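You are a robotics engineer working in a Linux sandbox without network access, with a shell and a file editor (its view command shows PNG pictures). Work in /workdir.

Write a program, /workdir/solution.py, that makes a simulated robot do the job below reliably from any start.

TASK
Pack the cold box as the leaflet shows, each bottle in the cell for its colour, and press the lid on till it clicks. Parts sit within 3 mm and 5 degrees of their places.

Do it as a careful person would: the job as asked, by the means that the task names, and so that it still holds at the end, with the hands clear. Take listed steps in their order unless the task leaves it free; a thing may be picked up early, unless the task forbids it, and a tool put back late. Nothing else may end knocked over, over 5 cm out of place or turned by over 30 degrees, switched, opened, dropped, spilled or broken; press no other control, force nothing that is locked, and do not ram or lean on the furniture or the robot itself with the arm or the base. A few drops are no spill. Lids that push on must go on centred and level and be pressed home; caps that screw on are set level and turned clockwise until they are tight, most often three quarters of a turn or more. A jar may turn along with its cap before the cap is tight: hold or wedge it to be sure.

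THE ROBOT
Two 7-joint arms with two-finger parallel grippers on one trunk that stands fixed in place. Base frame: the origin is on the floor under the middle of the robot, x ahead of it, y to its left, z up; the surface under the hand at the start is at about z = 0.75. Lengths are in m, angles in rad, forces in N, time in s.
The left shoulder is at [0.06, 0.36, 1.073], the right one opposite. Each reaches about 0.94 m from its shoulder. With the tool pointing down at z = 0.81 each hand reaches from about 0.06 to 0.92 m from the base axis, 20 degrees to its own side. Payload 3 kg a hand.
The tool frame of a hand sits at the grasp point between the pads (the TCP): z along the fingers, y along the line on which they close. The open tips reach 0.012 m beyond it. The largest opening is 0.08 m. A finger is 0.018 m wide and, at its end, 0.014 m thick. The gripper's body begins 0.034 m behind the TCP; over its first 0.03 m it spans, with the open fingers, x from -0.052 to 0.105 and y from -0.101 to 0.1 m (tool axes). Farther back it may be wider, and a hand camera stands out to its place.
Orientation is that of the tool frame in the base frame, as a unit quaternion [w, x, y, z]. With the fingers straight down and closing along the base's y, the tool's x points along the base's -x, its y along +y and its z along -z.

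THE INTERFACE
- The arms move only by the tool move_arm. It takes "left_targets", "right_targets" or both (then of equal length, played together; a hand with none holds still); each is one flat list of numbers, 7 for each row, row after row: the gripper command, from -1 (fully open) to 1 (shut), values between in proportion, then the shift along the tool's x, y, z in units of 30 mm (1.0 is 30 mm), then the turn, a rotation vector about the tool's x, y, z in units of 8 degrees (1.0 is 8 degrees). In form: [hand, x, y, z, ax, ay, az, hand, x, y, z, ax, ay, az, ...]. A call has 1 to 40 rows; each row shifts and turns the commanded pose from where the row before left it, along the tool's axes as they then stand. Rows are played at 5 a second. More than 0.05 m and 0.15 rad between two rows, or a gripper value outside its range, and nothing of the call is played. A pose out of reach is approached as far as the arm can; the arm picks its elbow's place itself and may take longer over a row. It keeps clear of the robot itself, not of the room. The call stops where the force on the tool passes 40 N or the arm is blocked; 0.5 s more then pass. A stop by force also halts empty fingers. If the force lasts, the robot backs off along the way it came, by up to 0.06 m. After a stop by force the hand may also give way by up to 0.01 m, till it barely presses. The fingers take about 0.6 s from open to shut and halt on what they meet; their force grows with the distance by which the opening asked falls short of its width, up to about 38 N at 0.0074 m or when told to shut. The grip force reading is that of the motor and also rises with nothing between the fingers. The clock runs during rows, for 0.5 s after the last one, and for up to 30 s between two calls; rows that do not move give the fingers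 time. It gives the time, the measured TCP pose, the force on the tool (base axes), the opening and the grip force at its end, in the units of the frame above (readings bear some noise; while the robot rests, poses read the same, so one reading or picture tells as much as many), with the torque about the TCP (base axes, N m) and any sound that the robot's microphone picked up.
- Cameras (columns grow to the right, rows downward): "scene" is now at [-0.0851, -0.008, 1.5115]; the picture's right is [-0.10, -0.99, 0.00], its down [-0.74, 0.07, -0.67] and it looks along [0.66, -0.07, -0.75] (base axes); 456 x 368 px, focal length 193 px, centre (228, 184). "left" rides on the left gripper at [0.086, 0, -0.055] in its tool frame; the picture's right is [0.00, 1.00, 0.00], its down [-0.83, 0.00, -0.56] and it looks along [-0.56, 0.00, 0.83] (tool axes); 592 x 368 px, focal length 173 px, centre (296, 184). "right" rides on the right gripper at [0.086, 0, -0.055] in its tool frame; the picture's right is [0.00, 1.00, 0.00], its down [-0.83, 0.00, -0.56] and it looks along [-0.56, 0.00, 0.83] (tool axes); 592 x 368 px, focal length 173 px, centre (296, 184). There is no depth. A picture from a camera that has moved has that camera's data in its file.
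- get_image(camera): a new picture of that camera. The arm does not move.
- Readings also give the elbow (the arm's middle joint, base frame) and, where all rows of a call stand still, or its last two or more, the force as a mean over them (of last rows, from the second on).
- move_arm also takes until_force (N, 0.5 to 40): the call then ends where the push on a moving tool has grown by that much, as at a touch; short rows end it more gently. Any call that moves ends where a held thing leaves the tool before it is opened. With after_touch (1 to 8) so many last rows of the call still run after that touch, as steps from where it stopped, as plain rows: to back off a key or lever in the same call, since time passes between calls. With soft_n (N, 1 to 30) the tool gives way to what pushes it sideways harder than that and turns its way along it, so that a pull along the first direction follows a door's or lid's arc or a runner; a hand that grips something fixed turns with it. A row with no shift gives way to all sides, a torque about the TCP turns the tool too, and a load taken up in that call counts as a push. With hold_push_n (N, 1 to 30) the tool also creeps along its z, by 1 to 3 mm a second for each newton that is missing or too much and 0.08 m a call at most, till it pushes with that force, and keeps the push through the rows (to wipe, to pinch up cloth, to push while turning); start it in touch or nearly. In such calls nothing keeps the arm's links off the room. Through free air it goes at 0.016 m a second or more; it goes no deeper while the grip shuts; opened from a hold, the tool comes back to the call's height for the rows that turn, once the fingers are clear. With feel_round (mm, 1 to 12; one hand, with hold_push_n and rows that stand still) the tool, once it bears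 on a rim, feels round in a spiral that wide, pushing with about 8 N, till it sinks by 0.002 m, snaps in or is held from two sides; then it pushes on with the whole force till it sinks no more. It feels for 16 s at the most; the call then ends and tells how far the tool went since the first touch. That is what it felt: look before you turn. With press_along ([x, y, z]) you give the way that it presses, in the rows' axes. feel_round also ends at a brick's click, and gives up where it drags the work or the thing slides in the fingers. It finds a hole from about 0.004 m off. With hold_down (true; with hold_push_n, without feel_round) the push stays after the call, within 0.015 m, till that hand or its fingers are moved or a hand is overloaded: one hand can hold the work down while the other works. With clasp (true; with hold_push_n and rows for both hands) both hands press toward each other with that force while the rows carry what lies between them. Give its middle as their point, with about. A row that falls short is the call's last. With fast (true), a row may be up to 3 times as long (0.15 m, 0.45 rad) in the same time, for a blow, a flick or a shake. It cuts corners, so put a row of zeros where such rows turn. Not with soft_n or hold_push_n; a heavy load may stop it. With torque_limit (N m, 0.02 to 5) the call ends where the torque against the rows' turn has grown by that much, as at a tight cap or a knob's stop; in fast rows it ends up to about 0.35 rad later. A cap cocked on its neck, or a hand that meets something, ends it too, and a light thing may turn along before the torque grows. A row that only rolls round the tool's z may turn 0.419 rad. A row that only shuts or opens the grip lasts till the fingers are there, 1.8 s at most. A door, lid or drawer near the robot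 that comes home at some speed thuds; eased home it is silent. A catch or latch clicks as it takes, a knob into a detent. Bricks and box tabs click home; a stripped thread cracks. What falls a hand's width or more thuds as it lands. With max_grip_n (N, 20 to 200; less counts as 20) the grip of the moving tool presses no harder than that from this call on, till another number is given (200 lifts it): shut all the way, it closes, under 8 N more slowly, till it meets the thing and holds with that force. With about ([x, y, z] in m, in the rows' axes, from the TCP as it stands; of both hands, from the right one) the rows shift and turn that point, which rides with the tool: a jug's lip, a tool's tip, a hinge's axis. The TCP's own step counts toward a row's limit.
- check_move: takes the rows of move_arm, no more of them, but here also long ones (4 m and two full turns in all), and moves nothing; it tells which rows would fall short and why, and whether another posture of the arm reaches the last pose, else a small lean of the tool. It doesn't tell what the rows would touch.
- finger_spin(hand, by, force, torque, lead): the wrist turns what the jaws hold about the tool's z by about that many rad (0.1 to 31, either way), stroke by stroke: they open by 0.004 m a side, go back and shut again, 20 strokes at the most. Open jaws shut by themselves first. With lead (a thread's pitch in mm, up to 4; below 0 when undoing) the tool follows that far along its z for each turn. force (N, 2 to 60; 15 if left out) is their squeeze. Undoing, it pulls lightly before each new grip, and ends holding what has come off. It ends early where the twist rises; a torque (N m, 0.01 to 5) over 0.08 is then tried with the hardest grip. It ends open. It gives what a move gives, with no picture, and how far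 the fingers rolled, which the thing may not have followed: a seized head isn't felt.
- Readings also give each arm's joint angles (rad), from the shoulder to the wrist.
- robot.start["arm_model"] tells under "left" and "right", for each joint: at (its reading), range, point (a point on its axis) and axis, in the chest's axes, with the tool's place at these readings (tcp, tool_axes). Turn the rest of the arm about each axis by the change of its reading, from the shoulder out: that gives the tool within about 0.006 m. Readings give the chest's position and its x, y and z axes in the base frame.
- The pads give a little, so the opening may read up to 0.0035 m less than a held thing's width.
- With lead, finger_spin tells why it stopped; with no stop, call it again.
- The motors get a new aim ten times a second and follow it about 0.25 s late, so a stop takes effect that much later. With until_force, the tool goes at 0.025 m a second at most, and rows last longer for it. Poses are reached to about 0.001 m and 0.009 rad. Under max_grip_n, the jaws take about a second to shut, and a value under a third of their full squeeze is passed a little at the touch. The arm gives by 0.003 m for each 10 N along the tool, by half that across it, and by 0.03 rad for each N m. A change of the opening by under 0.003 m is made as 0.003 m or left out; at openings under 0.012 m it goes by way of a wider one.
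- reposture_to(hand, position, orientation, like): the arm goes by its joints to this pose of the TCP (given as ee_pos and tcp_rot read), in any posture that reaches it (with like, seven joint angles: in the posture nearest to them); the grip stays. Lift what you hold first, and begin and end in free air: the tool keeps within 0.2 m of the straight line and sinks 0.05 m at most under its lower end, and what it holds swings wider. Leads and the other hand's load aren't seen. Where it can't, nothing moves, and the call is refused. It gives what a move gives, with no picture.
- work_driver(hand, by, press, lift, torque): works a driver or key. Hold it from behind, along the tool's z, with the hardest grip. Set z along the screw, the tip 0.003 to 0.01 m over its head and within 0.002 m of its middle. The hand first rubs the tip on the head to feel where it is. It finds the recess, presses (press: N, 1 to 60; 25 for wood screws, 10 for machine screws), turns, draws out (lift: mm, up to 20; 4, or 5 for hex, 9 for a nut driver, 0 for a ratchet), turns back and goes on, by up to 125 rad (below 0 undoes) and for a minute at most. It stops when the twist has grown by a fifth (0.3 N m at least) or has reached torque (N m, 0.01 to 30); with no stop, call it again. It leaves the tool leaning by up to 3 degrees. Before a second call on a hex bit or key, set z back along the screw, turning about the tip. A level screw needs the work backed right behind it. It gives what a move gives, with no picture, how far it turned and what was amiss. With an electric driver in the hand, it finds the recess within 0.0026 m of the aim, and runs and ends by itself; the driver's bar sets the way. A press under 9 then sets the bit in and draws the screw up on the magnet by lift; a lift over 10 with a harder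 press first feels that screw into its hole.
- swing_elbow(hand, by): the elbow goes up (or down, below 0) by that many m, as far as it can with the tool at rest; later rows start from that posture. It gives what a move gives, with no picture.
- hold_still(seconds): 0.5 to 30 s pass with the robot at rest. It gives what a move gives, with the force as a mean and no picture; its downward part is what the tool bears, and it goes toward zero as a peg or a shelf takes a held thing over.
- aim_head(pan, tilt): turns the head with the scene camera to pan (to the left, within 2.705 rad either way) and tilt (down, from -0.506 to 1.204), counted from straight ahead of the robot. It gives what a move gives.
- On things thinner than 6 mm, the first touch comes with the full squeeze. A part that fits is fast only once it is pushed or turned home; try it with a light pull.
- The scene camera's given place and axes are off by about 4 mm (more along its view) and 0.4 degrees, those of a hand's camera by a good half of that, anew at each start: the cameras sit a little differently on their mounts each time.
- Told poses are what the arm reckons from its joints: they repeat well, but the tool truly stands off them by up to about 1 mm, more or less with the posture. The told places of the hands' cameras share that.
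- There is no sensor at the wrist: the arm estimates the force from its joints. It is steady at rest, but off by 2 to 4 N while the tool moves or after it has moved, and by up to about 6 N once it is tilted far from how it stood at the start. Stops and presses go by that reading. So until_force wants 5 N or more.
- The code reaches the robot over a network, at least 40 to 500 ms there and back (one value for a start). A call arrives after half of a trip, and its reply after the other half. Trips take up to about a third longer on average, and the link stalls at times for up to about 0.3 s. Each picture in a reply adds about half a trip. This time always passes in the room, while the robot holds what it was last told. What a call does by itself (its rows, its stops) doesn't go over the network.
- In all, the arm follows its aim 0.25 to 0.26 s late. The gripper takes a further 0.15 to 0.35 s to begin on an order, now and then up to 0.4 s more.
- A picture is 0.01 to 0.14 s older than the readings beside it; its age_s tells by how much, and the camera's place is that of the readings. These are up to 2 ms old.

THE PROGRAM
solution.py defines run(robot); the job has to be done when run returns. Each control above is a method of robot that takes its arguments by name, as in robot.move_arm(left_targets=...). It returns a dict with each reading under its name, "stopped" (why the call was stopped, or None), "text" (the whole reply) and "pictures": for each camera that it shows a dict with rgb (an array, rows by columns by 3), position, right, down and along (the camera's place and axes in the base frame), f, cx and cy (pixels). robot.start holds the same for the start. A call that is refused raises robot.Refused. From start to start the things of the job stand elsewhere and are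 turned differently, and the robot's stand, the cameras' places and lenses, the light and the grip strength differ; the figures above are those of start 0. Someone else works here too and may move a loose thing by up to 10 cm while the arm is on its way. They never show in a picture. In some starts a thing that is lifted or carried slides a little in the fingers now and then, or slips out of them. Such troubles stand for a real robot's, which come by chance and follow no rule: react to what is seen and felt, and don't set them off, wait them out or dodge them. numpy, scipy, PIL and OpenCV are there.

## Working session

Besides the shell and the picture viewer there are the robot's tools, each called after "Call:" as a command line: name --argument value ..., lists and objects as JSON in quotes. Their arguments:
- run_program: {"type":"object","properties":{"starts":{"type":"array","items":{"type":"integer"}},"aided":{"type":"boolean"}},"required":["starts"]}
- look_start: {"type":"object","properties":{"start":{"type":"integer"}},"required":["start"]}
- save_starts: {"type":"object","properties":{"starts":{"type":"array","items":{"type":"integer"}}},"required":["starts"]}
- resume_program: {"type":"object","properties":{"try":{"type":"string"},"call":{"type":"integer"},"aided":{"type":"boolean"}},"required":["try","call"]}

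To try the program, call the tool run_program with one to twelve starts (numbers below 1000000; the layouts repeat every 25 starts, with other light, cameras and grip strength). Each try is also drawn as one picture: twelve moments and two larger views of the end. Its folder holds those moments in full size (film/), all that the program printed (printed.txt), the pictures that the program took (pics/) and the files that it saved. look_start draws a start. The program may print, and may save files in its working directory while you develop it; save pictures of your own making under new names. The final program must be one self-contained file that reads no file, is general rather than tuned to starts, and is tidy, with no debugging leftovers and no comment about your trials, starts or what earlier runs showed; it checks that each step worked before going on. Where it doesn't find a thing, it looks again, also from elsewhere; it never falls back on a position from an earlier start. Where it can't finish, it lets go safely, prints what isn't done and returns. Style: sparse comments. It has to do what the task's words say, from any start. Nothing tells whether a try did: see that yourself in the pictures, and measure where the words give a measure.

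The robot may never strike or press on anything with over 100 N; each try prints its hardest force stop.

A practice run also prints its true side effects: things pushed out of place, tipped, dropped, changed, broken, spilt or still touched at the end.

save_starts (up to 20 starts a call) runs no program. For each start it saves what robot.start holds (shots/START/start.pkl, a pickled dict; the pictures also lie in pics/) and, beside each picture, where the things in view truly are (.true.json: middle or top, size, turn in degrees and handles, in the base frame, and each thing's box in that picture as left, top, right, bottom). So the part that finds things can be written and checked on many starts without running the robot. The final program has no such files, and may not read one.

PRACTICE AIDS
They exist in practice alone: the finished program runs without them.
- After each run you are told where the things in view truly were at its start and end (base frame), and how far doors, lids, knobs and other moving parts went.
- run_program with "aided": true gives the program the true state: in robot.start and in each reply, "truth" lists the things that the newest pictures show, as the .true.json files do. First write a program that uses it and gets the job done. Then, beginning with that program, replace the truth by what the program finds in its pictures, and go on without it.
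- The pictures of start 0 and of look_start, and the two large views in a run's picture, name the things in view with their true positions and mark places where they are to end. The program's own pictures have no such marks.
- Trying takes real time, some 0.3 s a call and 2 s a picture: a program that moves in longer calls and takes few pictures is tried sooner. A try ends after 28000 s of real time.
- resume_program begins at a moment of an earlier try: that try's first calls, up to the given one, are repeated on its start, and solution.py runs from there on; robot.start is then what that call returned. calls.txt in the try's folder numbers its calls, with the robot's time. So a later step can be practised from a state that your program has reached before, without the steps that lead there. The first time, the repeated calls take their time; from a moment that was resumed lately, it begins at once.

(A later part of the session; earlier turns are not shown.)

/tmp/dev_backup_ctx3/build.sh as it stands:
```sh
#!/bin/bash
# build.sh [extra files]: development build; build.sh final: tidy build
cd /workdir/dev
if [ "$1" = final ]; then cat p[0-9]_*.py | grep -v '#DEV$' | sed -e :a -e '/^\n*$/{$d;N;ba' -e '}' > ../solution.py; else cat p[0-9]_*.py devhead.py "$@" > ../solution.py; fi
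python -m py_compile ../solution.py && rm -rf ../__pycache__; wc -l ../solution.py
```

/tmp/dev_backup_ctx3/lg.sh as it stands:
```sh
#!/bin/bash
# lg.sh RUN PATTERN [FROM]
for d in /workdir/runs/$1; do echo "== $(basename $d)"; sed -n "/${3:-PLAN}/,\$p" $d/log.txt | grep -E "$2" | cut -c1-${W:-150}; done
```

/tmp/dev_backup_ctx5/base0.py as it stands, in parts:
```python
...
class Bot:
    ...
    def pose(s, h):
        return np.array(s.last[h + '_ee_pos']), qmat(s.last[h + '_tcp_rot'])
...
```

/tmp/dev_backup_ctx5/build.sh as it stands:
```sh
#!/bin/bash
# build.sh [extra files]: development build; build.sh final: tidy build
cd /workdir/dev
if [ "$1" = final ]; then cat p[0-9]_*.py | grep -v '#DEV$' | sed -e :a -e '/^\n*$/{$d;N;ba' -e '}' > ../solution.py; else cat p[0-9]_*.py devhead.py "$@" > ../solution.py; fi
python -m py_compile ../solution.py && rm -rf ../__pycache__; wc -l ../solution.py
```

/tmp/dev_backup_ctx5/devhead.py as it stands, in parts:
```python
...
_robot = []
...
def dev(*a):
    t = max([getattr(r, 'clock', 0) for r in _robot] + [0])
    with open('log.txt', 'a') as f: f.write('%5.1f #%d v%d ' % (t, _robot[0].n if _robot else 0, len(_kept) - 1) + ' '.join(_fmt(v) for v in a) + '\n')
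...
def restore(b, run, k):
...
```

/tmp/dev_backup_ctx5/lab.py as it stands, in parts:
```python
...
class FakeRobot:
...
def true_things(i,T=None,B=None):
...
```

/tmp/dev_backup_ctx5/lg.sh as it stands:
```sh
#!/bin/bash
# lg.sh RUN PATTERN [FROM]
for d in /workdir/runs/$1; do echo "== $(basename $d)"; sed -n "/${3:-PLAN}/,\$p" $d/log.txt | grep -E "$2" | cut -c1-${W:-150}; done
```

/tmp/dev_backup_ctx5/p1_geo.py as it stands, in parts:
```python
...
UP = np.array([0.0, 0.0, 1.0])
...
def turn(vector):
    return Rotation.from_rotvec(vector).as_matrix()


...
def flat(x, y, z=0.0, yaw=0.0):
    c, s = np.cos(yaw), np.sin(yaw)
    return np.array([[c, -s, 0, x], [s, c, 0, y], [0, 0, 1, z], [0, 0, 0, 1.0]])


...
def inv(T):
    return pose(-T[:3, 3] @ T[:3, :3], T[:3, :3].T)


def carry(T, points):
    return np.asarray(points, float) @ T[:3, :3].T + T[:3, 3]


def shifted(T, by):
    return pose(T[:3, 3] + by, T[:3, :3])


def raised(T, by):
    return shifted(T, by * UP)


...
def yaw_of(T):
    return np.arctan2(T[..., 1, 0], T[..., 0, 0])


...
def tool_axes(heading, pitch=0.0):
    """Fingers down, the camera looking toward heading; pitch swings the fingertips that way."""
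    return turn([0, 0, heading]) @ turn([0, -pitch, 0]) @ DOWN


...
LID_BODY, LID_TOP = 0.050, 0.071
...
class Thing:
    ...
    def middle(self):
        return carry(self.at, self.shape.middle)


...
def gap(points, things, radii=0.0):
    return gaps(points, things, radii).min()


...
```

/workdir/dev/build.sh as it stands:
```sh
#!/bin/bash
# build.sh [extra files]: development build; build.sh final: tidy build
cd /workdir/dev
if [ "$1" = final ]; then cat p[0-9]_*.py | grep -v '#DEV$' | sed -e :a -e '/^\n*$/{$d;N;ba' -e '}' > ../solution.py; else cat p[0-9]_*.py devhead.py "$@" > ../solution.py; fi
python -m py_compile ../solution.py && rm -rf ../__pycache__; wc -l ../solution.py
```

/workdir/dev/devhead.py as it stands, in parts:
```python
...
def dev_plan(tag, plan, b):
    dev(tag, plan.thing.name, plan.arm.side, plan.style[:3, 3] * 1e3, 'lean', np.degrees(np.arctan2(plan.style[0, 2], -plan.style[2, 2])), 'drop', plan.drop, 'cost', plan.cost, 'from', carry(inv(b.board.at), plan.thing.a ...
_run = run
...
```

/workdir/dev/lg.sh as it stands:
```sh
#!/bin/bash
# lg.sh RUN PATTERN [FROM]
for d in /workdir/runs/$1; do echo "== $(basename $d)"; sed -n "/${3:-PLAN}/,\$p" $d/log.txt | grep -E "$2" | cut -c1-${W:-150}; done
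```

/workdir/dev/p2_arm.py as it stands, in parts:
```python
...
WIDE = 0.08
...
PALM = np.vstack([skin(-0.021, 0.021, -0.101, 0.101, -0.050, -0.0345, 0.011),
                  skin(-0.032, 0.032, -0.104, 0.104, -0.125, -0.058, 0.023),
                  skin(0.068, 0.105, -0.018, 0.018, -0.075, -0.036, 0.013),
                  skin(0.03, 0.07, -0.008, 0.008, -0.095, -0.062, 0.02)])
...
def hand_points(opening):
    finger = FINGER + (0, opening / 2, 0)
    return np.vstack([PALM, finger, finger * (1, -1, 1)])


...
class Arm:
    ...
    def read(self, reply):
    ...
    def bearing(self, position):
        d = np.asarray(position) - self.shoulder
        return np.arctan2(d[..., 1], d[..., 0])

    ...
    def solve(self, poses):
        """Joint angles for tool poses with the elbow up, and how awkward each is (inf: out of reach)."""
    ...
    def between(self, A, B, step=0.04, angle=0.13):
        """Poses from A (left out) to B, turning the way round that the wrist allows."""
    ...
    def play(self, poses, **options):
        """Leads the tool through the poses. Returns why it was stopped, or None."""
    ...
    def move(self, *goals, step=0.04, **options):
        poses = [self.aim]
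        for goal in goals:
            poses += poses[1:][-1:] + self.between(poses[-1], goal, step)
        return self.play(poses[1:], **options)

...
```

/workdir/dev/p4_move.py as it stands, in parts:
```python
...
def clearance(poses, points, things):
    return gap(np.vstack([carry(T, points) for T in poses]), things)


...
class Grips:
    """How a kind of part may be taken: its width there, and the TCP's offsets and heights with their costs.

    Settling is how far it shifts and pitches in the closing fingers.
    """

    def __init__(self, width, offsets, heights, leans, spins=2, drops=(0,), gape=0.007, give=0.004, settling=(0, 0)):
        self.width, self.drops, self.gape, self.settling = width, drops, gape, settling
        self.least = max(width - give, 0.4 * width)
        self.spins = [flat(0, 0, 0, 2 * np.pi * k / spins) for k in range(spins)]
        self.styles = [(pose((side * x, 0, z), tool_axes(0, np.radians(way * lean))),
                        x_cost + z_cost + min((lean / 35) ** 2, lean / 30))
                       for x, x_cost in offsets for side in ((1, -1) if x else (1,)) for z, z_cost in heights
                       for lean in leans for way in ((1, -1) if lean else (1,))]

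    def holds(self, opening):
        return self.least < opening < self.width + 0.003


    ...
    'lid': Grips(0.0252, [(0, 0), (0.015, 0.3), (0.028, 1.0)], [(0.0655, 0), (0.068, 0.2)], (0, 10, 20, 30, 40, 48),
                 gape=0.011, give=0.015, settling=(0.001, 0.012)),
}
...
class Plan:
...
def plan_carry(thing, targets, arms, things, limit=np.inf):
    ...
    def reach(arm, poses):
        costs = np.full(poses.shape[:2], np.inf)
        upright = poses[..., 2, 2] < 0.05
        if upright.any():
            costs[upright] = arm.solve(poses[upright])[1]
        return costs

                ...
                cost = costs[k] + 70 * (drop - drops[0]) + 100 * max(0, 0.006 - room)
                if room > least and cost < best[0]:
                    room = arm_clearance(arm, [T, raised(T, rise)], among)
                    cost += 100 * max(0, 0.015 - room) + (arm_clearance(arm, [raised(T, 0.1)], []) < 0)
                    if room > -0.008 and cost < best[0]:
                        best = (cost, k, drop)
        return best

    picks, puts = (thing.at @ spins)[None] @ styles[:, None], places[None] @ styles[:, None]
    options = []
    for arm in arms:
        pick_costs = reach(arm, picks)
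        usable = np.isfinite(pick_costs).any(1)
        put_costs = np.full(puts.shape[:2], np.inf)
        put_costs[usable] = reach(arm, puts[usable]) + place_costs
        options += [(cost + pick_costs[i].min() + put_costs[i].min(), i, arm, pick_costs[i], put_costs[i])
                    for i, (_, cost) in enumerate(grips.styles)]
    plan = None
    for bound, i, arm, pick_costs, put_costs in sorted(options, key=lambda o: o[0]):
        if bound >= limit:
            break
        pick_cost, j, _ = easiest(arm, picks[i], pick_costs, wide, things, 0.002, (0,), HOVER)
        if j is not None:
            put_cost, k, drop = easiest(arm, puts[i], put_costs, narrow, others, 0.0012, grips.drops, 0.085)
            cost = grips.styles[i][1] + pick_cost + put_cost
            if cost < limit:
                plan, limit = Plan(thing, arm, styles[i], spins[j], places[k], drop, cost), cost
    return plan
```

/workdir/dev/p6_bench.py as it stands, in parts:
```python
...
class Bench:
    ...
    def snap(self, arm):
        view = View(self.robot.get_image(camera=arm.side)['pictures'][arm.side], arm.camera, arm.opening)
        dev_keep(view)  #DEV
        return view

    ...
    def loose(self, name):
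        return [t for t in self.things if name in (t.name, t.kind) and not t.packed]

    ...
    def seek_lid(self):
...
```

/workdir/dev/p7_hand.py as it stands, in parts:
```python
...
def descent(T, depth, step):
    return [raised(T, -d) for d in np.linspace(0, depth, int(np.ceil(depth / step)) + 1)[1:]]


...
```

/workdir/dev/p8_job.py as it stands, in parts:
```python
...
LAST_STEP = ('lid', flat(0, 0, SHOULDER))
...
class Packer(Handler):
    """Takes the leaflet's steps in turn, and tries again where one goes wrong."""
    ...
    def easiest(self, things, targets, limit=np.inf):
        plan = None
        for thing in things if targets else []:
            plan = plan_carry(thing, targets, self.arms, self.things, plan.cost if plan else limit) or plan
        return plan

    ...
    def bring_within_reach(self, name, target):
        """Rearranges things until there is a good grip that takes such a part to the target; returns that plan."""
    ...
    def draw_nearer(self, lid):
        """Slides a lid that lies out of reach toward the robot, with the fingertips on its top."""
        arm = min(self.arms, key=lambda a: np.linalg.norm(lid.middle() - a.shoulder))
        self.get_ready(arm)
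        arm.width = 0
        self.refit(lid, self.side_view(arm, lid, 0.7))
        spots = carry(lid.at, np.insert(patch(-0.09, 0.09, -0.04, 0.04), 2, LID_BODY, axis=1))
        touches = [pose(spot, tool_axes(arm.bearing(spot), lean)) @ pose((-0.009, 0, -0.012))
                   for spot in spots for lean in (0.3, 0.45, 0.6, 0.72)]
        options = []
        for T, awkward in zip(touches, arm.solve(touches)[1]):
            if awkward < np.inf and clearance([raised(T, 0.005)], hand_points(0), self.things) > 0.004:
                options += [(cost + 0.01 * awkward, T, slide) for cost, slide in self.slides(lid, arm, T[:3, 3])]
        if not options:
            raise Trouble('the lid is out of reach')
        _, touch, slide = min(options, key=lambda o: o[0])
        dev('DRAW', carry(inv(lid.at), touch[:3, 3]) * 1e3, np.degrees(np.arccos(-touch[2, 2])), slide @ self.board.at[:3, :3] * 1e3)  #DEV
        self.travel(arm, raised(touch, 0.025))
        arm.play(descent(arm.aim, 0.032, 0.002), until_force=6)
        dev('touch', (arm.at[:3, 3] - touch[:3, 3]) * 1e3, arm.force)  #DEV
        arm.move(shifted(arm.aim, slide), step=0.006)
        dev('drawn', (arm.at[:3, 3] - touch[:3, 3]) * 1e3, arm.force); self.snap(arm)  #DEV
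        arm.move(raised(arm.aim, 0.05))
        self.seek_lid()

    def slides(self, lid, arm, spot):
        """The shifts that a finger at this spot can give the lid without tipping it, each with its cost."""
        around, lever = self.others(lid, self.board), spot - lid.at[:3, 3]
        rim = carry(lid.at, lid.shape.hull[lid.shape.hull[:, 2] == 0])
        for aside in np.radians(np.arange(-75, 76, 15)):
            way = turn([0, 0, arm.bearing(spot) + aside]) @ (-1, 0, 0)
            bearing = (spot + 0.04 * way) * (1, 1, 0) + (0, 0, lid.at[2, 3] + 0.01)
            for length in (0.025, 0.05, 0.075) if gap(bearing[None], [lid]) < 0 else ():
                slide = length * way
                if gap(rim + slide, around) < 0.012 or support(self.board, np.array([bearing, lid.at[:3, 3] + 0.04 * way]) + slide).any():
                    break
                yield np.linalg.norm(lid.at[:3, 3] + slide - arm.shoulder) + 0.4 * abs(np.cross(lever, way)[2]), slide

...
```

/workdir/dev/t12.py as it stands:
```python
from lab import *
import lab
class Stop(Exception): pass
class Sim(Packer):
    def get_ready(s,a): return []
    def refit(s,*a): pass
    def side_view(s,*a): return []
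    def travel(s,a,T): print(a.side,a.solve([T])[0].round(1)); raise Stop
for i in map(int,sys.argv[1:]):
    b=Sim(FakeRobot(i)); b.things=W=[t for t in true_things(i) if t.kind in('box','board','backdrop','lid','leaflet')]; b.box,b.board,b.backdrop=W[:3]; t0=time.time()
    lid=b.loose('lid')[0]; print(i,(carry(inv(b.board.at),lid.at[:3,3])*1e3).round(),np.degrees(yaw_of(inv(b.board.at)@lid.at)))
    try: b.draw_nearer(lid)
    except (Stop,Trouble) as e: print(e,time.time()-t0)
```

```bash
cd /workdir/dev; W=190 ./lg.sh '016*' '.' ' lid 0' | grep -v calib | cut -c1-170 | head -120
```

```text
== 016_start26
 36.2 #21 v9 lid 0.967 [-331.9 -76.8 0.3] 4.02
 36.2 #21 v9 PLAN lid left [0.0 0.0 68.0] lean 0 drop 0 cost 0.278 from [-331.9 -76.8 0.3] tilt 0.35 to [0.0 0.0 74.0]
 46.4 #27 v12 refit lid [91.6 87.2] 539 [-0.1 0.3 0.4 -1.7 3.9 0.4] 307 306 1
 51.5 #30 v12 shut 14.7 38.5 [-0.4 -0.3 68.4]
 57.0 #34 v13 gauge 0.937 182 [-0.8 0.4 -0.1 -2.6 0.6 1.2] 114 far 114 [-0.9 0.4 -0.1 -2.5 0.6 1.2] 25.2
 57.9 #36 v14 gauge 0.945 182 [-1.2 0.4 0.2 -2.5 -0.1 1.7] 119 far 121 [-1.4 0.4 0.2 -2.4 -0.2 1.7] 25.2
 57.9 #36 v14    true [0.0 0.0 23.0] tilt 0 span 1 boxerr [-0.6 -0.4 0.2 2.1 -1.6 1.1]
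 75.8 #42 v14 down [-0.0 0.5 2.5] [-0.4 -1.4 -1.8] True
 75.8 #43 v15 gauge 0.935 182 [-1.1 0.4 0.2 -2.4 -0.2 1.6] 115 far 115 [-1.3 0.4 0.3 -2.4 -0.4 1.5] 25.2
 75.8 #43 v15 slope 0.5 [0.1 0.5 2.5]
 75.8 #43 v15    true [0.0 1.0 1.0] tilt 0 span 0 boxerr [0.4 -0.4 0.2 2.1 -1.6 1.1]
 80.2 #44 v15 KEY heard snap
 80.2 #44 v15 SOUND heard snap
 80.2 #44 v15 press [-1.3 -0.3 1.4] snap
 87.0 #49 v17 check lid 0.883 488 [0.2 -0.7 1.1 -2.4 -1.7 0.2] [0.3 0.2 0.2 1.3 1.0 0.8] 1
 87.0 #49 v17    true [0.0 0.0 0.0] tilt 0 span 0 boxerr [-0.6 -1.4 0.2 2.1 -1.6 1.1]
 87.0 #49 v17 DONE
== 016_start27
 44.9 #28 v12 lid 0.933 [-306.8 -86.8 0.3] 39.7
 50.3 #30 v13 refit lid [94.7] 337 [1.1 -0.3 0.3 -3.9 -0.4 0.4] 206 207 1
 50.3 #30 v13 DRAW [70.0 -19.3 65.0] 34.4 [29.0 -69.2 0.0]
 56.2 #32 v13 touch [0.6 0.0 0.3] [-1.3 1.5 -0.8]
 59.4 #33 v13 drawn [-69.1 28.4 0.0] [1.7 -0.6 0.8]
 64.5 #39 v16 lid 0.966 [-291.2 -123.7 -0.6] 38.5
 70.0 #41 v17 refit lid [94.8] 313 [0.7 0.3 1.2 1.0 2.9 1.2] 194 195 1
 70.0 #41 v17 DRAW [80.0 10.7 65.0] 34.4 [19.4 -46.1 0.0]
 76.3 #43 v17 touch [0.4 -0.3 2.2] [0.0 -0.6 1.2]
 78.7 #44 v17 drawn [-44.7 17.9 1.9] [2.4 0.3 0.5]
 84.7 #50 v20 lid 0.968 [-289.2 -126.4 0.3] 37.8
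 90.1 #52 v21 refit lid [95.4] 311 [0.3 0.3 0.3 4.0 4.2 1.5] 194 194 1
 90.1 #52 v21 DRAW [39.7 -34.9 64.1] 17.2 [24.9 -1.9 -0.0]
 95.8 #54 v21 touch [-0.4 -0.2 1.7] [3.9 -0.4 0.7]
 98.2 #55 v21 drawn [-18.6 -16.0 1.5] [2.8 -1.1 0.4]
104.3 #61 v24 lid 0.967 [-282.6 -126.1 0.7] 37.6
108.9 #63 v25 refit lid [93.2] 311 [0.0 -0.0 -0.4 0.4 3.8 1.7] 188 188 1
108.9 #63 v25 DRAW [69.9 20.7 65.0] 34.4 [-18.6 -46.4 0.0]
115.1 #65 v25 touch [0.9 0.6 2.0] [2.0 2.1 -0.6]
117.5 #66 v25 drawn [-19.5 46.3 2.5] [2.4 0.8 0.2]
122.8 #72 v28 lid 0.966 [-300.6 -161.7 0.7] 37.3
128.1 #74 v29 refit lid [94.2] 310 [-0.6 -0.2 -0.3 3.2 1.5 1.2] 196 196 1
128.1 #74 v29 DRAW [39.5 -34.9 64.1] 17.2 [25.0 -0.9 -0.0]
134.4 #76 v29 touch [0.3 0.1 1.4] [0.2 0.1 -0.2]
136.0 #77 v29 drawn [-18.3 -16.8 1.1] [2.8 1.8 1.5]
142.3 #83 v32 lid 0.978 [-287.8 -161.8 0.2] 37.5
147.4 #85 v33 refit lid [94.7] 311 [0.0 -0.4 0.1 4.4 3.6 -0.6] 195 195 1
147.4 #85 v33 DRAW [-0.4 32.9 64.7] 25.8 [17.5 -17.8 -0.0]
153.5 #87 v33 touch [-0.6 0.8 1.7] [-0.2 1.4 -0.6]
155.9 #88 v33 drawn [-25.5 0.2 2.0] [1.4 1.3 -1.0]
160.8 #94 v36 lid 0.967 [-273.6 -176.2 0.6] 40.2
160.8 #94 v36 TROUBLE no grip on the lid
165.5 #98 v38 lid 0.978 [-273.6 -176.7 0.3] 40.2
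171.2 #100 v39 refit lid [94.6] 305 [0.5 0.8 0.5 3.9 4.2 1.6] 190 191 1
171.2 #100 v39 TROUBLE the lid is out of reach
176.0 #104 v41 lid 0.975 [-273.4 -176.7 -0.1] 40.3
181.0 #106 v42 refit lid [94.5] 306 [-0.4 0.4 0.8 1.9 0.4 0.3] 188 189 1
181.0 #106 v42 TROUBLE the lid is out of reach
185.2 #110 v44 lid 0.971 [-273.5 -176.6 -0.1] 40.3
190.1 #112 v45 refit lid [95.3] 309 [0.0 0.6 1.1 2.7 2.7 1.0] 192 192 1
190.1 #112 v45 TROUBLE the lid is out of reach
194.3 #116 v47 lid 0.973 [-273.4 -176.5 -0.1] 40.4
199.6 #118 v48 refit lid [94.9] 309 [-0.2 1.4 2.5 10.1 2.0 -3.0] 192 195 1
199.6 #118 v48 TROUBLE the lid is out of reach
204.6 #122 v50 lid 0.976 [-273.5 -176.2 0.8] 40.2
209.7 #124 v51 refit lid [94.0] 307 [-0.1 0.2 -0.7 6.1 2.6 1.2] 190 191 1
209.7 #124 v51 TROUBLE the lid is out of reach
213.8 #128 v53 lid 0.978 [-274.6 -175.9 0.3] 40.2
218.8 #130 v54 refit lid [95.4] 309 [-0.2 -0.8 -0.6 4.2 0.4 1.7] 191 190 1
218.8 #130 v54 TROUBLE the lid is out of reach
218.8 #130 v54 FAILED the lid is out of reach
== 016_start30
 49.0 #28 v12 lid 0.924 [-319.7 -3.3 0.3] 12.1
 56.4 #30 v13 refit lid [93.6] 348 [0.4 0.3 0.4 0.1 -4.0 -5.1] 209 209 1
 56.4 #30 v13 DRAW [58.6 -27.4 64.7] 25.8 [33.1 -67.3 0.0]
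 63.1 #32 v13 touch [0.0 -0.5 0.8] [-1.4 0.9 1.8]
 66.4 #33 v13 drawn [-71.3 24.0 1.0] [0.9 -1.7 -0.9]
 73.1 #39 v16 lid 0.946 [-304.8 -24.4 0.3] 9.86
 73.1 #39 v16 STAGE lid left [28.0 0.0 68.0] lean -48 drop 0 cost 4.87 from [-304.8 -24.4 0.3] tilt 0.314 to [-245.0 -125.0 -0.0]
 85.7 #43 v18 refit lid [92.8 93.2] 538 [0.1 -0.7 0.4 -1.0 1.3 0.6] 330 331 1
 91.2 #46 v18 shut 17.4 28.9 [28.9 0.5 69.3]
110.3 #54 v19 gauge 0.419 282 [-0.0 1.2 0.6 6.1 1.1 -2.8] 6.18 far 6.61 [-0.1 1.3 -3.4 5.4 23.1 -4.6] 15
115.4 #56 v19 set 1.31 [0.7 2.1 0.4]
118.6 #58 v19 PLAN lid left [0.0 0.0 68.0] lean 0 drop 0 cost 0.258 from [-245.0 -125.0 -0.0] tilt 0.0275 to [-0.9 0.8 74.2]
132.9 #64 v22 refit lid [95.2 96.0] 535 [-0.4 -2.2 0.7 2.4 -0.7 11.9] 338 338 1
138.4 #67 v22 shut 16.5 30.1 [-0.3 0.2 69.1]
145.0 #71 v23 gauge 0.951 184 [-0.9 0.1 0.3 -4.2 1.9 1.7] 122 far 124 [-1.0 0.1 0.3 -4.2 1.8 1.7] 25.3
146.1 #73 v24 gauge 0.957 186 [-1.0 0.2 0.4 -4.3 1.2 1.9] 124 far 124 [-1.1 0.2 0.4 -4.3 1.2 1.9] 25.4
146.1 #73 v24    true [0.7 -0.7 24.0] tilt 0 span 2 boxerr [-0.2 0.3 -0.0 1.2 0.3 4.1]
164.8 #79 v24 down [-0.5 0.2 1.8] [-0.7 -1.0 1.5] True
164.8 #80 v25 gauge 0.95 186 [-1.0 0.1 0.4 -4.1 1.1 1.7] 120 far 119 [-1.2 0.1 0.4 -4.0 1.1 1.7] 25.4
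164.8 #80 v25 slope -1.48 [-0.6 0.2 1.8]
164.8 #80 v25    true [-0.0 0.0 1.0] tilt 0 span 0 boxerr [-0.2 0.3 -0.0 1.2 0.3 4.1]
170.9 #81 v25 KEY heard snap
170.9 #81 v25 SOUND heard snap
170.9 #81 v25 press [-3.1 0.6 3.9] snap
178.2 #86 v27 check lid 0.893 494 [0.6 -0.9 0.9 -5.7 -2.7 -1.0] [0.3 0.2 0.2 1.3 1.0 0.8] 1
178.2 #86 v27    true [-0.0 0.0 0.0] tilt 0 span 0 boxerr [0.5 -0.4 -0.0 1.2 0.3 4.1]
178.2 #86 v27 DONE
== 016_start31
 47.2 #28 v12 lid 0.955 [-269.8 -60.2 1.2] 89.8
 51.5 #30 v13 refit lid [90.5] 335 [0.4 0.7 -0.5 -1.0 0.2 0.4] 193 194 1
 51.5 #30 v13 DRAW [-45.7 -37.4 64.2] 17.2 [39.4 -63.8 0.0]
 58.3 #32 v13 touch [-0.1 -0.2 1.3] [-2.5 -2.0 0.3]
 61.5 #33 v13 drawn [-72.6 16.4 1.6] [-0.5 -1.2 0.4]
 67.0 #39 v16 lid 0.957 [-267.5 -64.4 1.1] 89.8
 71.4 #41 v17 refit lid [90.9] 335 [-0.0 0.7 -0.4 0.6 -1.4 0.8] 192 192 1
 71.4 #41 v17 DRAW [-45.7 -37.4 64.1] 17.2 [39.4 -63.8 0.0]
 78.9 #43 v17 touch [-0.1 -0.1 1.2] [-3.1 -0.6 0.3]
 82.1 #44 v17 drawn [-72.8 16.8 1.7] [-0.5 -1.2 -0.2]
 86.8 #50 v20 lid 0.961 [-264.7 -68.9 1.0] 89.9
 91.8 #52 v21 refit lid [89.9] 335 [0.5 1.1 -0.1 2.3 -2.1 2.0] 190 191 1
 91.8 #52 v21 DRAW [-35.7 -37.5 64.1] 17.2 [39.0 -64.1 0.0]
 99.4 #54 v21 touch [-0.1 -0.3 1.1] [-3.7 -0.9 1.1]
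102.5 #55 v21 drawn [-73.5 16.8 0.7] [1.3 -0.9 0.6]
107.3 #61 v24 lid 0.949 [-259.3 -77.0 0.6] 89.8
111.6 #63 v25 refit lid [96.0] 340 [0.2 0.2 0.1 6.1 -0.1 0.8] 217 217 1
111.6 #63 v25 DRAW [-15.7 -37.5 64.1] 17.2 [20.1 -72.3 0.0]
118.5 #65 v25 touch [-0.4 0.3 1.4] [-2.6 -0.2 1.4]
121.7 #66 v25 drawn [-64.9 37.0 1.5] [-1.4 -1.1 2.0]
126.3 #72 v28 lid 0.944 [-254.0 -94.4 0.0] 89.1
```

```bash
cd /workdir/dev; cat e5.py; sed -n 28,34p ../runs/016_start31/calls.txt | cut -c1-150; cat > e8.py <<'E'

def _work(self):
    restore(self,'016_start31',13)
    arm=self.arms[0]; arm.width=0; arm.aim=arm.at
    lid=self.loose('lid')[0]
    def where():
        self.snap(arm)
        T=_robot[0].last_pic['truth']; T=T['things'] if isinstance(T,dict) else T
        t=[t for t in T if 'lid' in t['name']][0]
        lid.at=flat(*t['centre'][:2],.759,np.radians(t['yaw'])); return np.r_[np.array(t['centre'])*1e3,t['yaw'],t['tilt']]
    a=where()
    for k,(extra,lean,xy) in enumerate(((0.0025,.3,(-.045,-.03)),(0.005,.3,(-.045,-.03)),(0.0025,.6,(-.06,0)),(0.005,.6,(-.06,0)),(0.008,.45,(-.06,0)))):
        spot=carry(lid.at,(*xy,LID_BODY))
        if np.linalg.norm(spot-arm.shoulder)>np.linalg.norm(lid.at[:3,3]+.05*UP-arm.shoulder): spot=carry(lid.at,(-xy[0],-xy[1],LID_BODY))
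        touch=pose(spot,tool_axes(arm.bearing(spot),lean))@pose((-0.009,0,-0.012))
        self.travel(arm,raised(touch,.025))
        arm.play(descent(arm.aim,0.032,0.002),until_force=6); f0=arm.force
        arm.move(raised(arm.aim,-extra)); f1=arm.force
        slide=self.board.at[:3,:3]@(0,-.04*(-1)**k,0)
        arm.move(shifted(arm.aim,slide),step=0.006); f2=arm.force; m=where()
        arm.move(raised(arm.aim,.05)); b=where()
        dev('X',extra,lean,f0,f1,f2,'during',m-a,'after',b-a); a=b
Packer.work=_work
E
./build.sh e8.py
```

```text
def run(robot):
    import traceback
    robot = Rec(robot); b = Handler(robot); robot.bench = b
    try:
        cells = b.survey()
        b.pack('long divider', [flat(0, 0, FLOOR)])
        for x in (-1, 1): b.pack('short divider', [flat(x * SLOT_X, 0, FLOOR, np.pi / 2)])
        for x in (-1, 1): b.pack('ice pack', [flat(x * POCKET_X, 0, FLOOR, np.pi / 2)])
        b.pack('logger', [flat(*HOLE, FLOOR)])
        b.pack('lid', [flat(0, 0, SHOULDER)])
    except Exception:
        dev(traceback.format_exc()[-400:])
28 47.2 s get_image
29 51.5 s move_arm
30 51.6 s get_image
31 54.8 s move_arm
32 58.3 s move_arm
33 61.5 s move_arm
34 61.6 s get_image
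1942 ../solution.py
```

Call:
resume_program --try "016_start31" --call 30 --aided true

```text
start 31: the program ran to its end; ended at 96 s after 37 calls; force stops 0; side effects: none; picture: runs/017_start31/film.png
truly, at the start (base frame, m): long divider middle [0.708, 0.042, 0.787], turned -135.0 degrees; short divider middle [0.714, 0.127, 0.787], turned -135.0 degrees; short divider middle [0.622, 0.035, 0.787], turned -135.0 degrees; ice pack middle [0.504, -0.129, 0.802], turned -135.0 degrees; ice pack middle [0.448, -0.186, 0.802], turned -135.0 degrees; pink yoghurt bottle middle [0.609, -0.291, 0.805], turned -135.0 degrees; yellow yoghurt bottle middle [0.457, -0.286, 0.805], turned 127.0 degrees; green yoghurt bottle middle [0.614, -0.16, 0.805], turned 169.0 degrees; yellow yoghurt bottle middle [0.662, -0.237, 0.805], turned -135.0 degrees; green yoghurt bottle middle [0.707, -0.337, 0.793], turned -133.0 degrees; pink yoghurt bottle middle [0.559, -0.244, 0.805], turned -17.0 degrees; temperature logger middle [0.575, -0.073, 0.803], turned -135.0 degrees; cold box lid middle [0.921, 0.168, 0.795], turned -45.0 degrees; packing board middle [0.73, -0.023, 0.767], turned -135.0 degrees; cold box middle [0.774, -0.067, 0.801], turned -135.0 degrees; cold box leaflet middle [0.702, -0.494, 0.883], turned -135.0 degrees
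truly, at the end (base frame, m): long divider middle [0.708, 0.042, 0.787], turned -135.0 degrees; short divider middle [0.714, 0.127, 0.787], turned -135.0 degrees; short divider middle [0.622, 0.035, 0.787], turned -135.0 degrees; ice pack middle [0.504, -0.129, 0.802], turned -135.0 degrees; ice pack middle [0.448, -0.186, 0.802], turned -135.0 degrees; pink yoghurt bottle middle [0.609, -0.291, 0.805], turned -135.0 degrees; yellow yoghurt bottle middle [0.457, -0.286, 0.805], turned 127.0 degrees; green yoghurt bottle middle [0.614, -0.16, 0.805], turned 169.0 degrees; yellow yoghurt bottle middle [0.662, -0.237, 0.805], turned -135.0 degrees; green yoghurt bottle middle [0.707, -0.337, 0.793], turned -133.0 degrees; pink yoghurt bottle middle [0.559, -0.244, 0.805], turned -17.0 degrees; cold box lid middle [0.963, 0.136, 0.795], turned -45.0 degrees; cold box leaflet middle [0.702, -0.494, 0.883], turned -135.0 degrees
The box is packed and shut.
```

```bash
cd /workdir; cat runs/017*/log.txt
```

```text
 54.5 #2 v0 KEY left joints allow a turn about the tool's z of [3.84, -2.269]
 59.9 #8 v2 X 0.0025 0.3 [-3.3 -1.5 -1.5] [-3.1 -0.6 1.2] [-1.1 -2.1 -0.5] during [-4.0 6.0 0.0 0.0 0.0] after [-4.0 6.0 0.0 0.0 0.0]
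 67.3 #15 v4 X 0.005 0.3 [-2.4 -0.1 0.7] [-3.5 1.4 3.5] [-2.3 -0.5 0.9] during [17.0 -13.0 0.0 0.0 0.0] after [17.0 -12.0 0.0 0.0 0.0]
 76.2 #22 v6 X 0.0025 0.6 [-2.1 0.5 -0.9] [-3.1 0.1 1.9] [-0.1 -0.7 0.0] during [1.0 -1.0 0.0 0.0 0.0] after [1.0 -1.0 0.0 0.0 0.0]
 84.3 #29 v8 X 0.005 0.6 [-3.7 -0.1 -0.3] [-4.3 -0.6 4.7] [-3.5 0.7 2.3] during [28.0 -25.0 -2.0 0.0 2.0] after [27.0 -25.0 0.0 0.0 0.0]
 91.8 #36 v10 X 0.008 0.45 [-2.1 -1.8 1.4] [-1.9 -0.2 6.3] [-1.2 -0.5 0.8] during [1.0 0.0 0.0 0.0 0.0] after [1.0 0.0 0.0 0.0 0.0]
 91.8 #36 v10 DONE
```

```bash
cd /workdir/dev; cat > e8.py <<'E'

def _work(self):
    restore(self,'016_start27',13)
    arm=self.arms[0]; arm.width=0; arm.aim=arm.at
    lid=self.loose('lid')[0]
    def where():
        self.snap(arm)
        T=_robot[0].last_pic['truth']; T=T['things'] if isinstance(T,dict) else T
        t=[t for t in T if 'lid' in t['name']][0]
        lid.at=flat(*t['centre'][:2],.759,np.radians(t['yaw'])); return np.r_[np.array(t['centre'])*1e3,t['yaw'],t['tilt']]
    a=where()
    for k,(mode,force) in enumerate((('pad',6),('pad',14),('tip',8),('tip',16))):
        b=arm.bearing(lid.middle()); out=np.array([np.cos(b),np.sin(b),0]); side=np.cross(UP,out)
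        if mode=='pad':
            arm.width=WIDE
            spot=lid.at[:3,3]+LID_BODY*UP-0.022*out-0.0*side
            axes=turn(-0.35*side)@tool_axes(b+np.pi/2)
            s=np.sign(axes[:,1]@out)
            touch=pose(spot,axes)@pose((0,-s*0.04,-0.012))
        else:
            arm.width=0
            spot=lid.at[:3,3]+LID_BODY*UP-0.022*out-0.07*side
            touch=pose(spot,tool_axes(b,.55))@pose((-0.009,0,-0.012))
        dev('clear',clearance([raised(touch,.005)],hand_points(arm.width),self.things),arm.solve([touch])[0])
        self.travel(arm,raised(touch,.025))
        arm.play(descent(arm.aim,0.032,0.002),until_force=6); f0=arm.force
        slide=-.025*out
        arm.play([arm.aim]*5+[shifted(arm.aim,slide*t) for t in np.linspace(.1,1,10)],hold_push_n=force,press_along=list(-arm.aim[2,:3])); f2=arm.force; m=where()
        dev(arm.reply['text'][:150],(arm.at[:3,3]-touch[:3,3])*1e3)
        arm.aim=arm.at
        arm.move(raised(arm.aim,.05)); b=where()
        dev('X',mode,force,f0,f2,'during',m-a,'after',b-a); a=b
Packer.work=_work
E
./build.sh e8.py
```

```text
1952 ../solution.py
```

Call:
resume_program --try "016_start27" --call 30 --aided true

```text
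start 27: the program ran to its end; ended at 96 s after 26 calls; force stops 0; side effects: none; picture: runs/018_start27/film.png
truly, at the start (base frame, m): long divider middle [0.743, 0.148, 0.787], turned -135.0 degrees; short divider middle [0.749, 0.233, 0.787], turned -135.0 degrees; short divider middle [0.658, 0.142, 0.787], turned -135.0 degrees; ice pack middle [0.54, -0.023, 0.802], turned -135.0 degrees; ice pack middle [0.483, -0.08, 0.802], turned -135.0 degrees; pink yoghurt bottle middle [0.667, -0.201, 0.805], turned 78.0 degrees; yellow yoghurt bottle middle [0.586, -0.136, 0.805], turned -133.0 degrees; green yoghurt bottle middle [0.408, -0.087, 0.805], turned 170.0 degrees; yellow yoghurt bottle middle [0.734, -0.148, 0.805], turned 36.0 degrees; green yoghurt bottle middle [0.599, -0.274, 0.805], turned -135.0 degrees; pink yoghurt bottle middle [0.624, -0.059, 0.805], turned 39.0 degrees; temperature logger middle [0.61, 0.033, 0.803], turned -135.0 degrees; cold box lid middle [0.964, 0.318, 0.795], turned -95.0 degrees; cold box leaflet middle [0.736, -0.375, 0.883], turned -135.0 degrees
truly, at the end (base frame, m): long divider middle [0.743, 0.148, 0.787], turned -135.0 degrees; short divider middle [0.748, 0.231, 0.787], turned -135.0 degrees; short divider middle [0.658, 0.142, 0.787], turned -135.0 degrees; ice pack middle [0.539, -0.023, 0.802], turned -135.0 degrees; ice pack middle [0.483, -0.08, 0.802], turned -135.0 degrees; pink yoghurt bottle middle [0.667, -0.201, 0.805], turned 78.0 degrees; yellow yoghurt bottle middle [0.585, -0.136, 0.805], turned -133.0 degrees; green yoghurt bottle middle [0.408, -0.087, 0.805], turned 170.0 degrees; yellow yoghurt bottle middle [0.734, -0.148, 0.805], turned 36.0 degrees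; green yoghurt bottle middle [0.599, -0.274, 0.805], turned -135.0 degrees; pink yoghurt bottle middle [0.624, -0.059, 0.805], turned 39.0 degrees; cold box lid middle [0.915, 0.319, 0.795], turned -96.0 degrees
The box is packed and shut.
```

```bash
cd /workdir; cat runs/018*/log.txt | cut -c1-260
```

```text
  0.0 #1 v0 clear -0.00453 [0.0 1.2 0.0 1.0 -0.0 0.6 1.6]
 54.4 #2 v0 KEY left joints allow a turn about the tool's z of [5.411, -0.698]
 60.3 #5 v1 clock: 60.3
left_ee_pos: [0.8755, 0.3229, 0.8042]
left_tcp_rot: [0.123, -0.677, 0.714, -0.127]
left_ft_force: [0.9, 1.6, 2.3]
left_torque: [-0.04, -0. [-24.9 1.9 -2.4]
 61.4 #7 v2 X pad 6 [0.2 1.1 1.0] [0.9 1.6 2.3] during [-6.0 0.0 -3.0 -1.0 0.0] after [-6.0 0.0 0.0 -1.0 0.0]
 61.4 #7 v2 clear -0.00469 [0.0 1.1 0.0 1.0 -0.0 0.6 1.6]
 67.6 #11 v3 clock: 67.6
left_ee_pos: [0.8724, 0.3218, 0.7969]
left_tcp_rot: [0.127, -0.68, 0.71, -0.131]
left_ft_force: [5.8, 0.2, 7.5]
left_torque: [0.01, -0.2,  [-22.0 0.8 -9.7]
 68.8 #13 v4 X pad 14 [-0.7 -0.5 0.4] [5.8 0.2 7.5] during [-8.0 0.0 -8.0 0.0 0.0] after [-8.0 0.0 0.0 0.0 0.0]
 68.8 #13 v4 clear 0.005 [0.1 1.2 0.0 0.9 -0.1 0.4 0.2]
 80.9 #17 v5 clock: 80.9
left_ee_pos: [0.9029, 0.2498, 0.818]
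left_tcp_rot: [0.273, 0.023, 0.962, -0.007]
left_ft_force: [3.7, 1.3, 7.0]
left_torque: [-0.13, 0.15, [-23.2 0.8 -5.9]
 82.2 #19 v6 X tip 8 [0.2 0.3 1.2] [3.7 1.3 7.0] during [-17.0 0.0 -4.0 -1.0 0.0] after [-18.0 1.0 0.0 -1.0 0.0]
 82.2 #19 v6 clear 0.00442 [0.1 1.1 0.0 1.1 -0.1 0.3 0.2]
 90.8 #23 v7 clock: 90.8
left_ee_pos: [0.8896, 0.2507, 0.8164]
left_tcp_rot: [0.266, 0.014, 0.964, -0.007]
left_ft_force: [23.3, -0.5, 16.8]
left_torque: [-0.17, 1 [-18.5 0.7 -7.5]
 92.1 #25 v8 X tip 16 [1.6 0.4 2.5] [23.3 -0.5 16.8] during [-16.0 0.0 -5.0 1.0 0.0] after [-17.0 0.0 0.0 1.0 0.0]
 92.1 #25 v8 DONE
```

```bash
cd /workdir/dev; cat > e8.py <<'E'

def _work(self):
    restore(self,'016_start31',13)
    arm=self.arms[0]; arm.width=0; arm.aim=arm.at
    lid=self.loose('lid')[0]
    def where():
        self.snap(arm)
        T=_robot[0].last_pic['truth']; T=T['things'] if isinstance(T,dict) else T
        t=[t for t in T if 'lid' in t['name']][0]
        lid.at=flat(*t['centre'][:2],.759,np.radians(t['yaw'])); return np.r_[carry(inv(self.board.at),t['centre'])*1e3,t['yaw'],t['tilt']]
    a=where()
    for k,(lean,force,off,way) in enumerate(((.55,8,(.03,-.04),(0,-1)),(.55,8,(.03,-.04),(-1,0)),(.3,8,(.035,-.03),(.7,-.7)),(.3,12,(.035,-.03),(-.7,.7)),(.7,8,(.03,0),(.7,-.7)),(.55,12,(0,-.07),(0,1)),(.55,12,(.03,0),(0,-1)),(.55,5,(.03,0),(-1,0)),(.45,16,(.03,0),(.7,-.7)))):
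        b=arm.bearing(lid.middle())
        spot=lid.at[:3,3]+LID_BODY*UP+self.board.at[:3,:3]@(*off,0)
        touch=pose(spot,tool_axes(b,lean))@pose((-0.009,0,-0.012))
        c=clearance([raised(touch,.005)],hand_points(arm.width),self.things)
        try: self.travel(arm,raised(touch,.025))
        except Trouble as e: dev(e); continue
        arm.play(descent(arm.aim,0.032,0.002),until_force=6); f0=arm.force
        slide=.03*self.board.at[:3,:3]@(*way,0)
        arm.play([arm.aim]*5+[shifted(arm.aim,slide*t) for t in np.linspace(.1,1,10)],hold_push_n=force,press_along=list(-arm.aim[2,:3])); f2=arm.force; m=where()
        d=(arm.at[:3,3]-touch[:3,3])@self.board.at[:3,:3]*1e3
        arm.aim=arm.at
        arm.move(raised(arm.aim,.05)); b=where()
        dev('X',lean,force,'clear',c*1e3,f0,f2,'finger',d,'during',m-a,'after',b-a); a=b
Packer.work=_work
E
./build.sh e8.py
```

```text
1945 ../solution.py
```

Call:
resume_program --try "016_start31" --call 30 --aided true

```text
start 31: the program ran to its end; ended at 118 s after 41 calls; force stops 0; side effects: none; picture: runs/019_start31/film.png
truly, at the start (base frame, m): long divider middle [0.708, 0.042, 0.787], turned -135.0 degrees; short divider middle [0.714, 0.127, 0.787], turned -135.0 degrees; short divider middle [0.622, 0.035, 0.787], turned -135.0 degrees; ice pack middle [0.504, -0.129, 0.802], turned -135.0 degrees; ice pack middle [0.448, -0.186, 0.802], turned -135.0 degrees; pink yoghurt bottle middle [0.609, -0.291, 0.805], turned -135.0 degrees; yellow yoghurt bottle middle [0.457, -0.286, 0.805], turned 127.0 degrees; green yoghurt bottle middle [0.614, -0.16, 0.805], turned 169.0 degrees; yellow yoghurt bottle middle [0.662, -0.237, 0.805], turned -135.0 degrees; green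 yoghurt bottle middle [0.707, -0.337, 0.793], turned -133.0 degrees; pink yoghurt bottle middle [0.559, -0.244, 0.805], turned -17.0 degrees; temperature logger middle [0.575, -0.073, 0.803], turned -135.0 degrees; cold box lid middle [0.921, 0.168, 0.795], turned -45.0 degrees; packing board middle [0.73, -0.023, 0.767], turned -135.0 degrees; cold box middle [0.774, -0.067, 0.801], turned -135.0 degrees; cold box leaflet middle [0.702, -0.494, 0.883], turned -135.0 degrees
truly, at the end (base frame, m): long divider middle [0.708, 0.042, 0.787], turned -135.0 degrees; short divider middle [0.714, 0.127, 0.787], turned -135.0 degrees; short divider middle [0.623, 0.036, 0.787], turned -135.0 degrees; ice pack middle [0.504, -0.129, 0.802], turned -135.0 degrees; ice pack middle [0.448, -0.186, 0.802], turned -135.0 degrees; pink yoghurt bottle middle [0.609, -0.29, 0.805], turned -135.0 degrees; yellow yoghurt bottle middle [0.457, -0.285, 0.805], turned 127.0 degrees; green yoghurt bottle middle [0.614, -0.16, 0.805], turned 169.0 degrees; yellow yoghurt bottle middle [0.662, -0.237, 0.805], turned -135.0 degrees; green yoghurt bottle middle [0.707, -0.337, 0.793], turned -133.0 degrees; pink yoghurt bottle middle [0.559, -0.244, 0.805], turned -17.0 degrees; cold box lid middle [0.959, 0.184, 0.795], turned -47.0 degrees; cold box leaflet middle [0.702, -0.494, 0.883], turned -135.0 degrees
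The box is packed and shut.
```

```bash
cd /workdir; cat runs/019*/log.txt | cut -c1-260
```

```text
 54.7 #2 v0 KEY left joints allow a turn about the tool's z of [4.189, -2.618]
 61.6 #7 v2 X 0.55 8 clear -2.89 [-1.6 0.0 -2.0] [1.9 -2.5 5.6] finger [-0.2 -29.3 -5.7] during [-2.2 -13.4 -6.0 -1.0 0.0] after [-2.2 -13.4 -1.0 -1.0 0.0]
 69.6 #13 v4 X 0.55 8 clear -2.34 [-1.6 -0.6 -3.2] [-6.0 -3.1 5.2] finger [-29.5 0.2 -5.8] during [-30.4 3.7 -5.0 -2.0 0.0] after [-31.1 3.0 1.0 -2.0 0.0]
 79.9 #19 v6 X 0.3 8 clear 2.05 [0.4 -0.3 1.3] [0.6 0.8 5.6] finger [19.4 -21.1 -6.3] during [10.6 -12.1 -4.0 0.0 0.0] after [11.3 -12.8 0.0 0.0 0.0]
 87.8 #22 v6 KEY left hand out of reach, approached as far as the arm can row 14 (row 14: the arm is stretched; short by 0.002 m and 0.0 rad)
 88.9 #25 v8 X 0.3 12 clear 2.06 [-3.5 0.2 4.2] [-5.1 -1.0 8.2] finger [-16.0 17.5 -8.8] during [-14.8 16.3 -6.0 1.0 0.0] after [-16.2 16.3 -0.0 0.0 0.0]
 98.1 #31 v10 X 0.7 8 clear -2.55 [-2.8 -0.7 0.3] [1.6 0.4 4.7] finger [19.7 -20.9 -3.7] during [4.2 -4.3 -3.0 0.0 0.0] after [4.2 -4.3 0.0 0.0 0.0]
108.0 #37 v12 X 0.55 12 clear 4.19 [-1.5 -1.7 2.8] [-6.6 2.8 10.3] finger [-1.4 29.5 -9.9] during [-4.1 26.9 -6.0 1.0 0.0] after [-4.1 26.9 -1.0 1.0 0.0]
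110.3 #38 v12 the left hand did not get through (out of reach)
111.9 #39 v12 the left hand did not get through (out of reach)
113.2 #40 v12 the left hand did not get through (out of reach)
113.2 #40 v12 DONE
```

```bash
cd /workdir/dev; python - <<'E'
s=open('p4_move.py').read()
s=s.replace('''    Settling is how far it shifts and pitches in the closing fingers.
    """

    def __init__(self, width, offsets, heights, leans, spins=2, drops=(0,), gape=0.007, give=0.004, settling=(0, 0)):
''','''    Settling is how far it shifts and pitches in the closing fingers. Taken at a skew, it swings into line with them.
    """

    def __init__(self, width, offsets, heights, leans, spins=2, drops=(0,), gape=0.007, give=0.004, settling=(0, 0),
                 skews=(0,)):
''')
s=s.replace('''        self.least = max(width - give, 0.4 * width)
''','''        self.least, self.skews = max(width - give, 0.4 * width), np.radians(skews)
''')
s=s.replace("gape=0.011, give=0.015, settling=(0.001, 0.012)),","gape=0.018, give=0.015, settling=(0.001, 0.012), skews=(0, 18, -18, 34, -34)),")
s=s.replace('''    picks, puts = (thing.at @ spins)[None] @ styles[:, None], places[None] @ styles[:, None]
''','''    def swings_freely(spin):
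        return gap(carry(thing.at @ spin, thing.shape.hull), [t for t in others if t.kind != 'board']) > 0.006

    turns = np.array([[spin @ pose(style[:3, 3]) @ flat(0, 0, 0, skew) @ pose(-style[:3, 3])
                       for skew in grips.skews for spin in spins] for style in styles])
    skews = np.repeat(np.abs(grips.skews), len(spins))
    picks, puts = thing.at @ turns @ styles[:, None], places[None] @ styles[:, None]
''')
s=s.replace("        pick_costs = reach(arm, picks)\n","        pick_costs = reach(arm, picks) + 4 * skews\n")
s=s.replace('''        pick_cost, j, _ = easiest(''','''        pick_costs[[k for k in np.flatnonzero(skews) if pick_costs[k] < limit and not swings_freely(turns[i, k])]] = np.inf
        pick_cost, j, _ = easiest(''')
s=s.replace("styles[i], spins[j], places[k]","styles[i], turns[i, j], places[k]")
open('p4_move.py','w').write(s)
s=open('p8_job.py').read()
s=s.replace("for lean in (0.3, 0.45, 0.6, 0.72)]","for lean in (0.3, 0.45, 0.6)]")
s=s.replace('''            if awkward < np.inf and clearance([raised(T, 0.005)], hand_points(0), self.things) > 0.004:
''','''            if (awkward < np.inf and clearance([raised(T, 0.008)], hand_points(0), self.things) > 0.007
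                    and clearance([T], PALM, self.things) > 0.008):
''')
s=s.replace('''        arm.move(shifted(arm.aim, slide), step=0.006)
''','''        arm.play([arm.aim] * 5 + arm.between(arm.aim, shifted(arm.aim, slide), 0.003), hold_push_n=9,
                 press_along=[float(v) for v in -arm.aim[2, :3]])
''')
s=s.replace('''        arm.move(raised(arm.aim, 0.05))
        self.seek_lid()''','''        arm.aim = arm.at
        arm.move(raised(arm.aim, 0.05))
        self.seek_lid()''')
s=s.replace("for length in (0.025, 0.05, 0.075)","for length in (0.02, 0.04, 0.06)")
open('p8_job.py','w').write(s)
s=open('devhead.py').read()
s=s.replace("'drop', plan.drop,","'skew', np.degrees(yaw_of(plan.spin)), 'drop', plan.drop,")
open('devhead.py','w').write(s)
E
python t12.py 2 5 11; cat > t13.py <<'E'
from lab import *
import lab
def dev_plan(tag,p,b): print('  ',tag,p.arm.side,'x%d lean %.0f skew %.0f c%.1f'%(p.style[0,3]*1e3,np.degrees(np.arctan2(p.style[0,2],-p.style[2,2])),np.degrees(yaw_of(p.spin)),p.cost),(carry(inv(b.board.at),p.target[:3,3])[:2]*1e3).round())
lab.dev_plan=dev_plan
class Sim(Packer):
    def get_ready(s,a): return []
    def refit(s,*a): pass
    def side_view(s,*a): return []
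    def pick(s,p): p.arm.hold=inv(p.style); s.th=p.thing
    def gauge(s,p): pass
    def travel(s,a,T): pass
    def set_down(s,a,T): s.th.at=T
    def draw_nearer(s,lid): print('   draw'); lid.at=shifted(lid.at,s.board.at[:3,:3]@(.008,-.025,0))
for i in map(int,sys.argv[1:]):
    b=Sim(FakeRobot(i)); b.things=W=[t for t in true_things(i) if t.kind in('box','board','backdrop','lid','leaflet')]; b.box,b.board,b.backdrop=W[:3]; t0=time.time()
    lid=b.loose('lid')[0]; print(i,(carry(inv(b.board.at),lid.at[:3,3])*1e3).round(),np.degrees(yaw_of(inv(b.board.at)@lid.at)).round())
    try: dev_plan('PLAN %.0fs'%(time.time()-t0),b.bring_within_reach('lid',b.box.at@LAST_STEP[1]),b)
    except Trouble as e: print(e)
    print('   %.0fs'%(time.time()-t0))
E
python t13.py 0 2 3 5 6 7 11 13
```

```text
2 [-306.  -88.    0.] 39.99999999999999
    DRAW [ 19.9 -37.1  64.7] 25.8 [ -4.1 -59.9   0. ]
left [[ 0.1  1.2  0.   0.9 -0.   0.6  0. ]]
 0.13564395904541016
5 [-317.   -5.    0.] 11.999999999999991
    DRAW [ 68.6 -27.5  64.7] 25.8 [ 25.9 -54.1   0. ]
left [[ 0.1  1.   0.   1.2  0.   0.5 -0. ]]
 0.15626001358032227
11 [-319.  -63.    0.] -159.0
    DRAW [-69.3  27.2  64.7] 25.8 [ 35.  -48.7   0. ]
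left [[ 0.2  1.1  0.   1.1 -0.   0.5  0. ]]
 0.17370057106018066
0 [-357.  -54.    0.] 139.0
   PLAN 0s left x15 lean -30 skew 180 c2.2 [-0.  0.]
   0s
2 [-306.  -88.    0.] 40.0
   draw
   draw
   STAGE left x0 lean -40 skew -34 c6.1 [315. -20.]
   PLAN 0s left x0 lean -20 skew 0 c1.2 [0. 0.]
   18s
3 [-351.  -71.    0.] 167.0
   PLAN 0s left x15 lean -30 skew 180 c2.2 [-0.  0.]
   0s
5 [-317.   -5.    0.] 12.0
   STAGE left x15 lean -40 skew -34 c5.8 [350. -20.]
   PLAN 0s left x0 lean 0 skew 0 c0.3 [0. 0.]
   7s
6 [-270.  -62.    0.] 90.0
   STAGE left x-28 lean 30 skew 0 c2.9 [350.  15.]
   PLAN 0s right x0 lean 0 skew 180 c0.3 [0. 0.]
   5s
7 [-337.  -65.    0.] 115.0
   PLAN 0s left x-15 lean 20 skew 0 c2.0 [0. 0.]
   0s
11 [-319.  -63.    0.] -159.0
   draw
   STAGE left x0 lean -40 skew 146 c5.5 [315. -20.]
   PLAN 0s right x-15 lean 0 skew 180 c0.7 [0. 0.]
   13s
13 [-306. -142.    0.] 179.0
   STAGE left x-15 lean 20 skew 0 c1.7 [350. -20.]
   PLAN 0s right x0 lean 0 skew 0 c0.3 [0. 0.]
   5s
```

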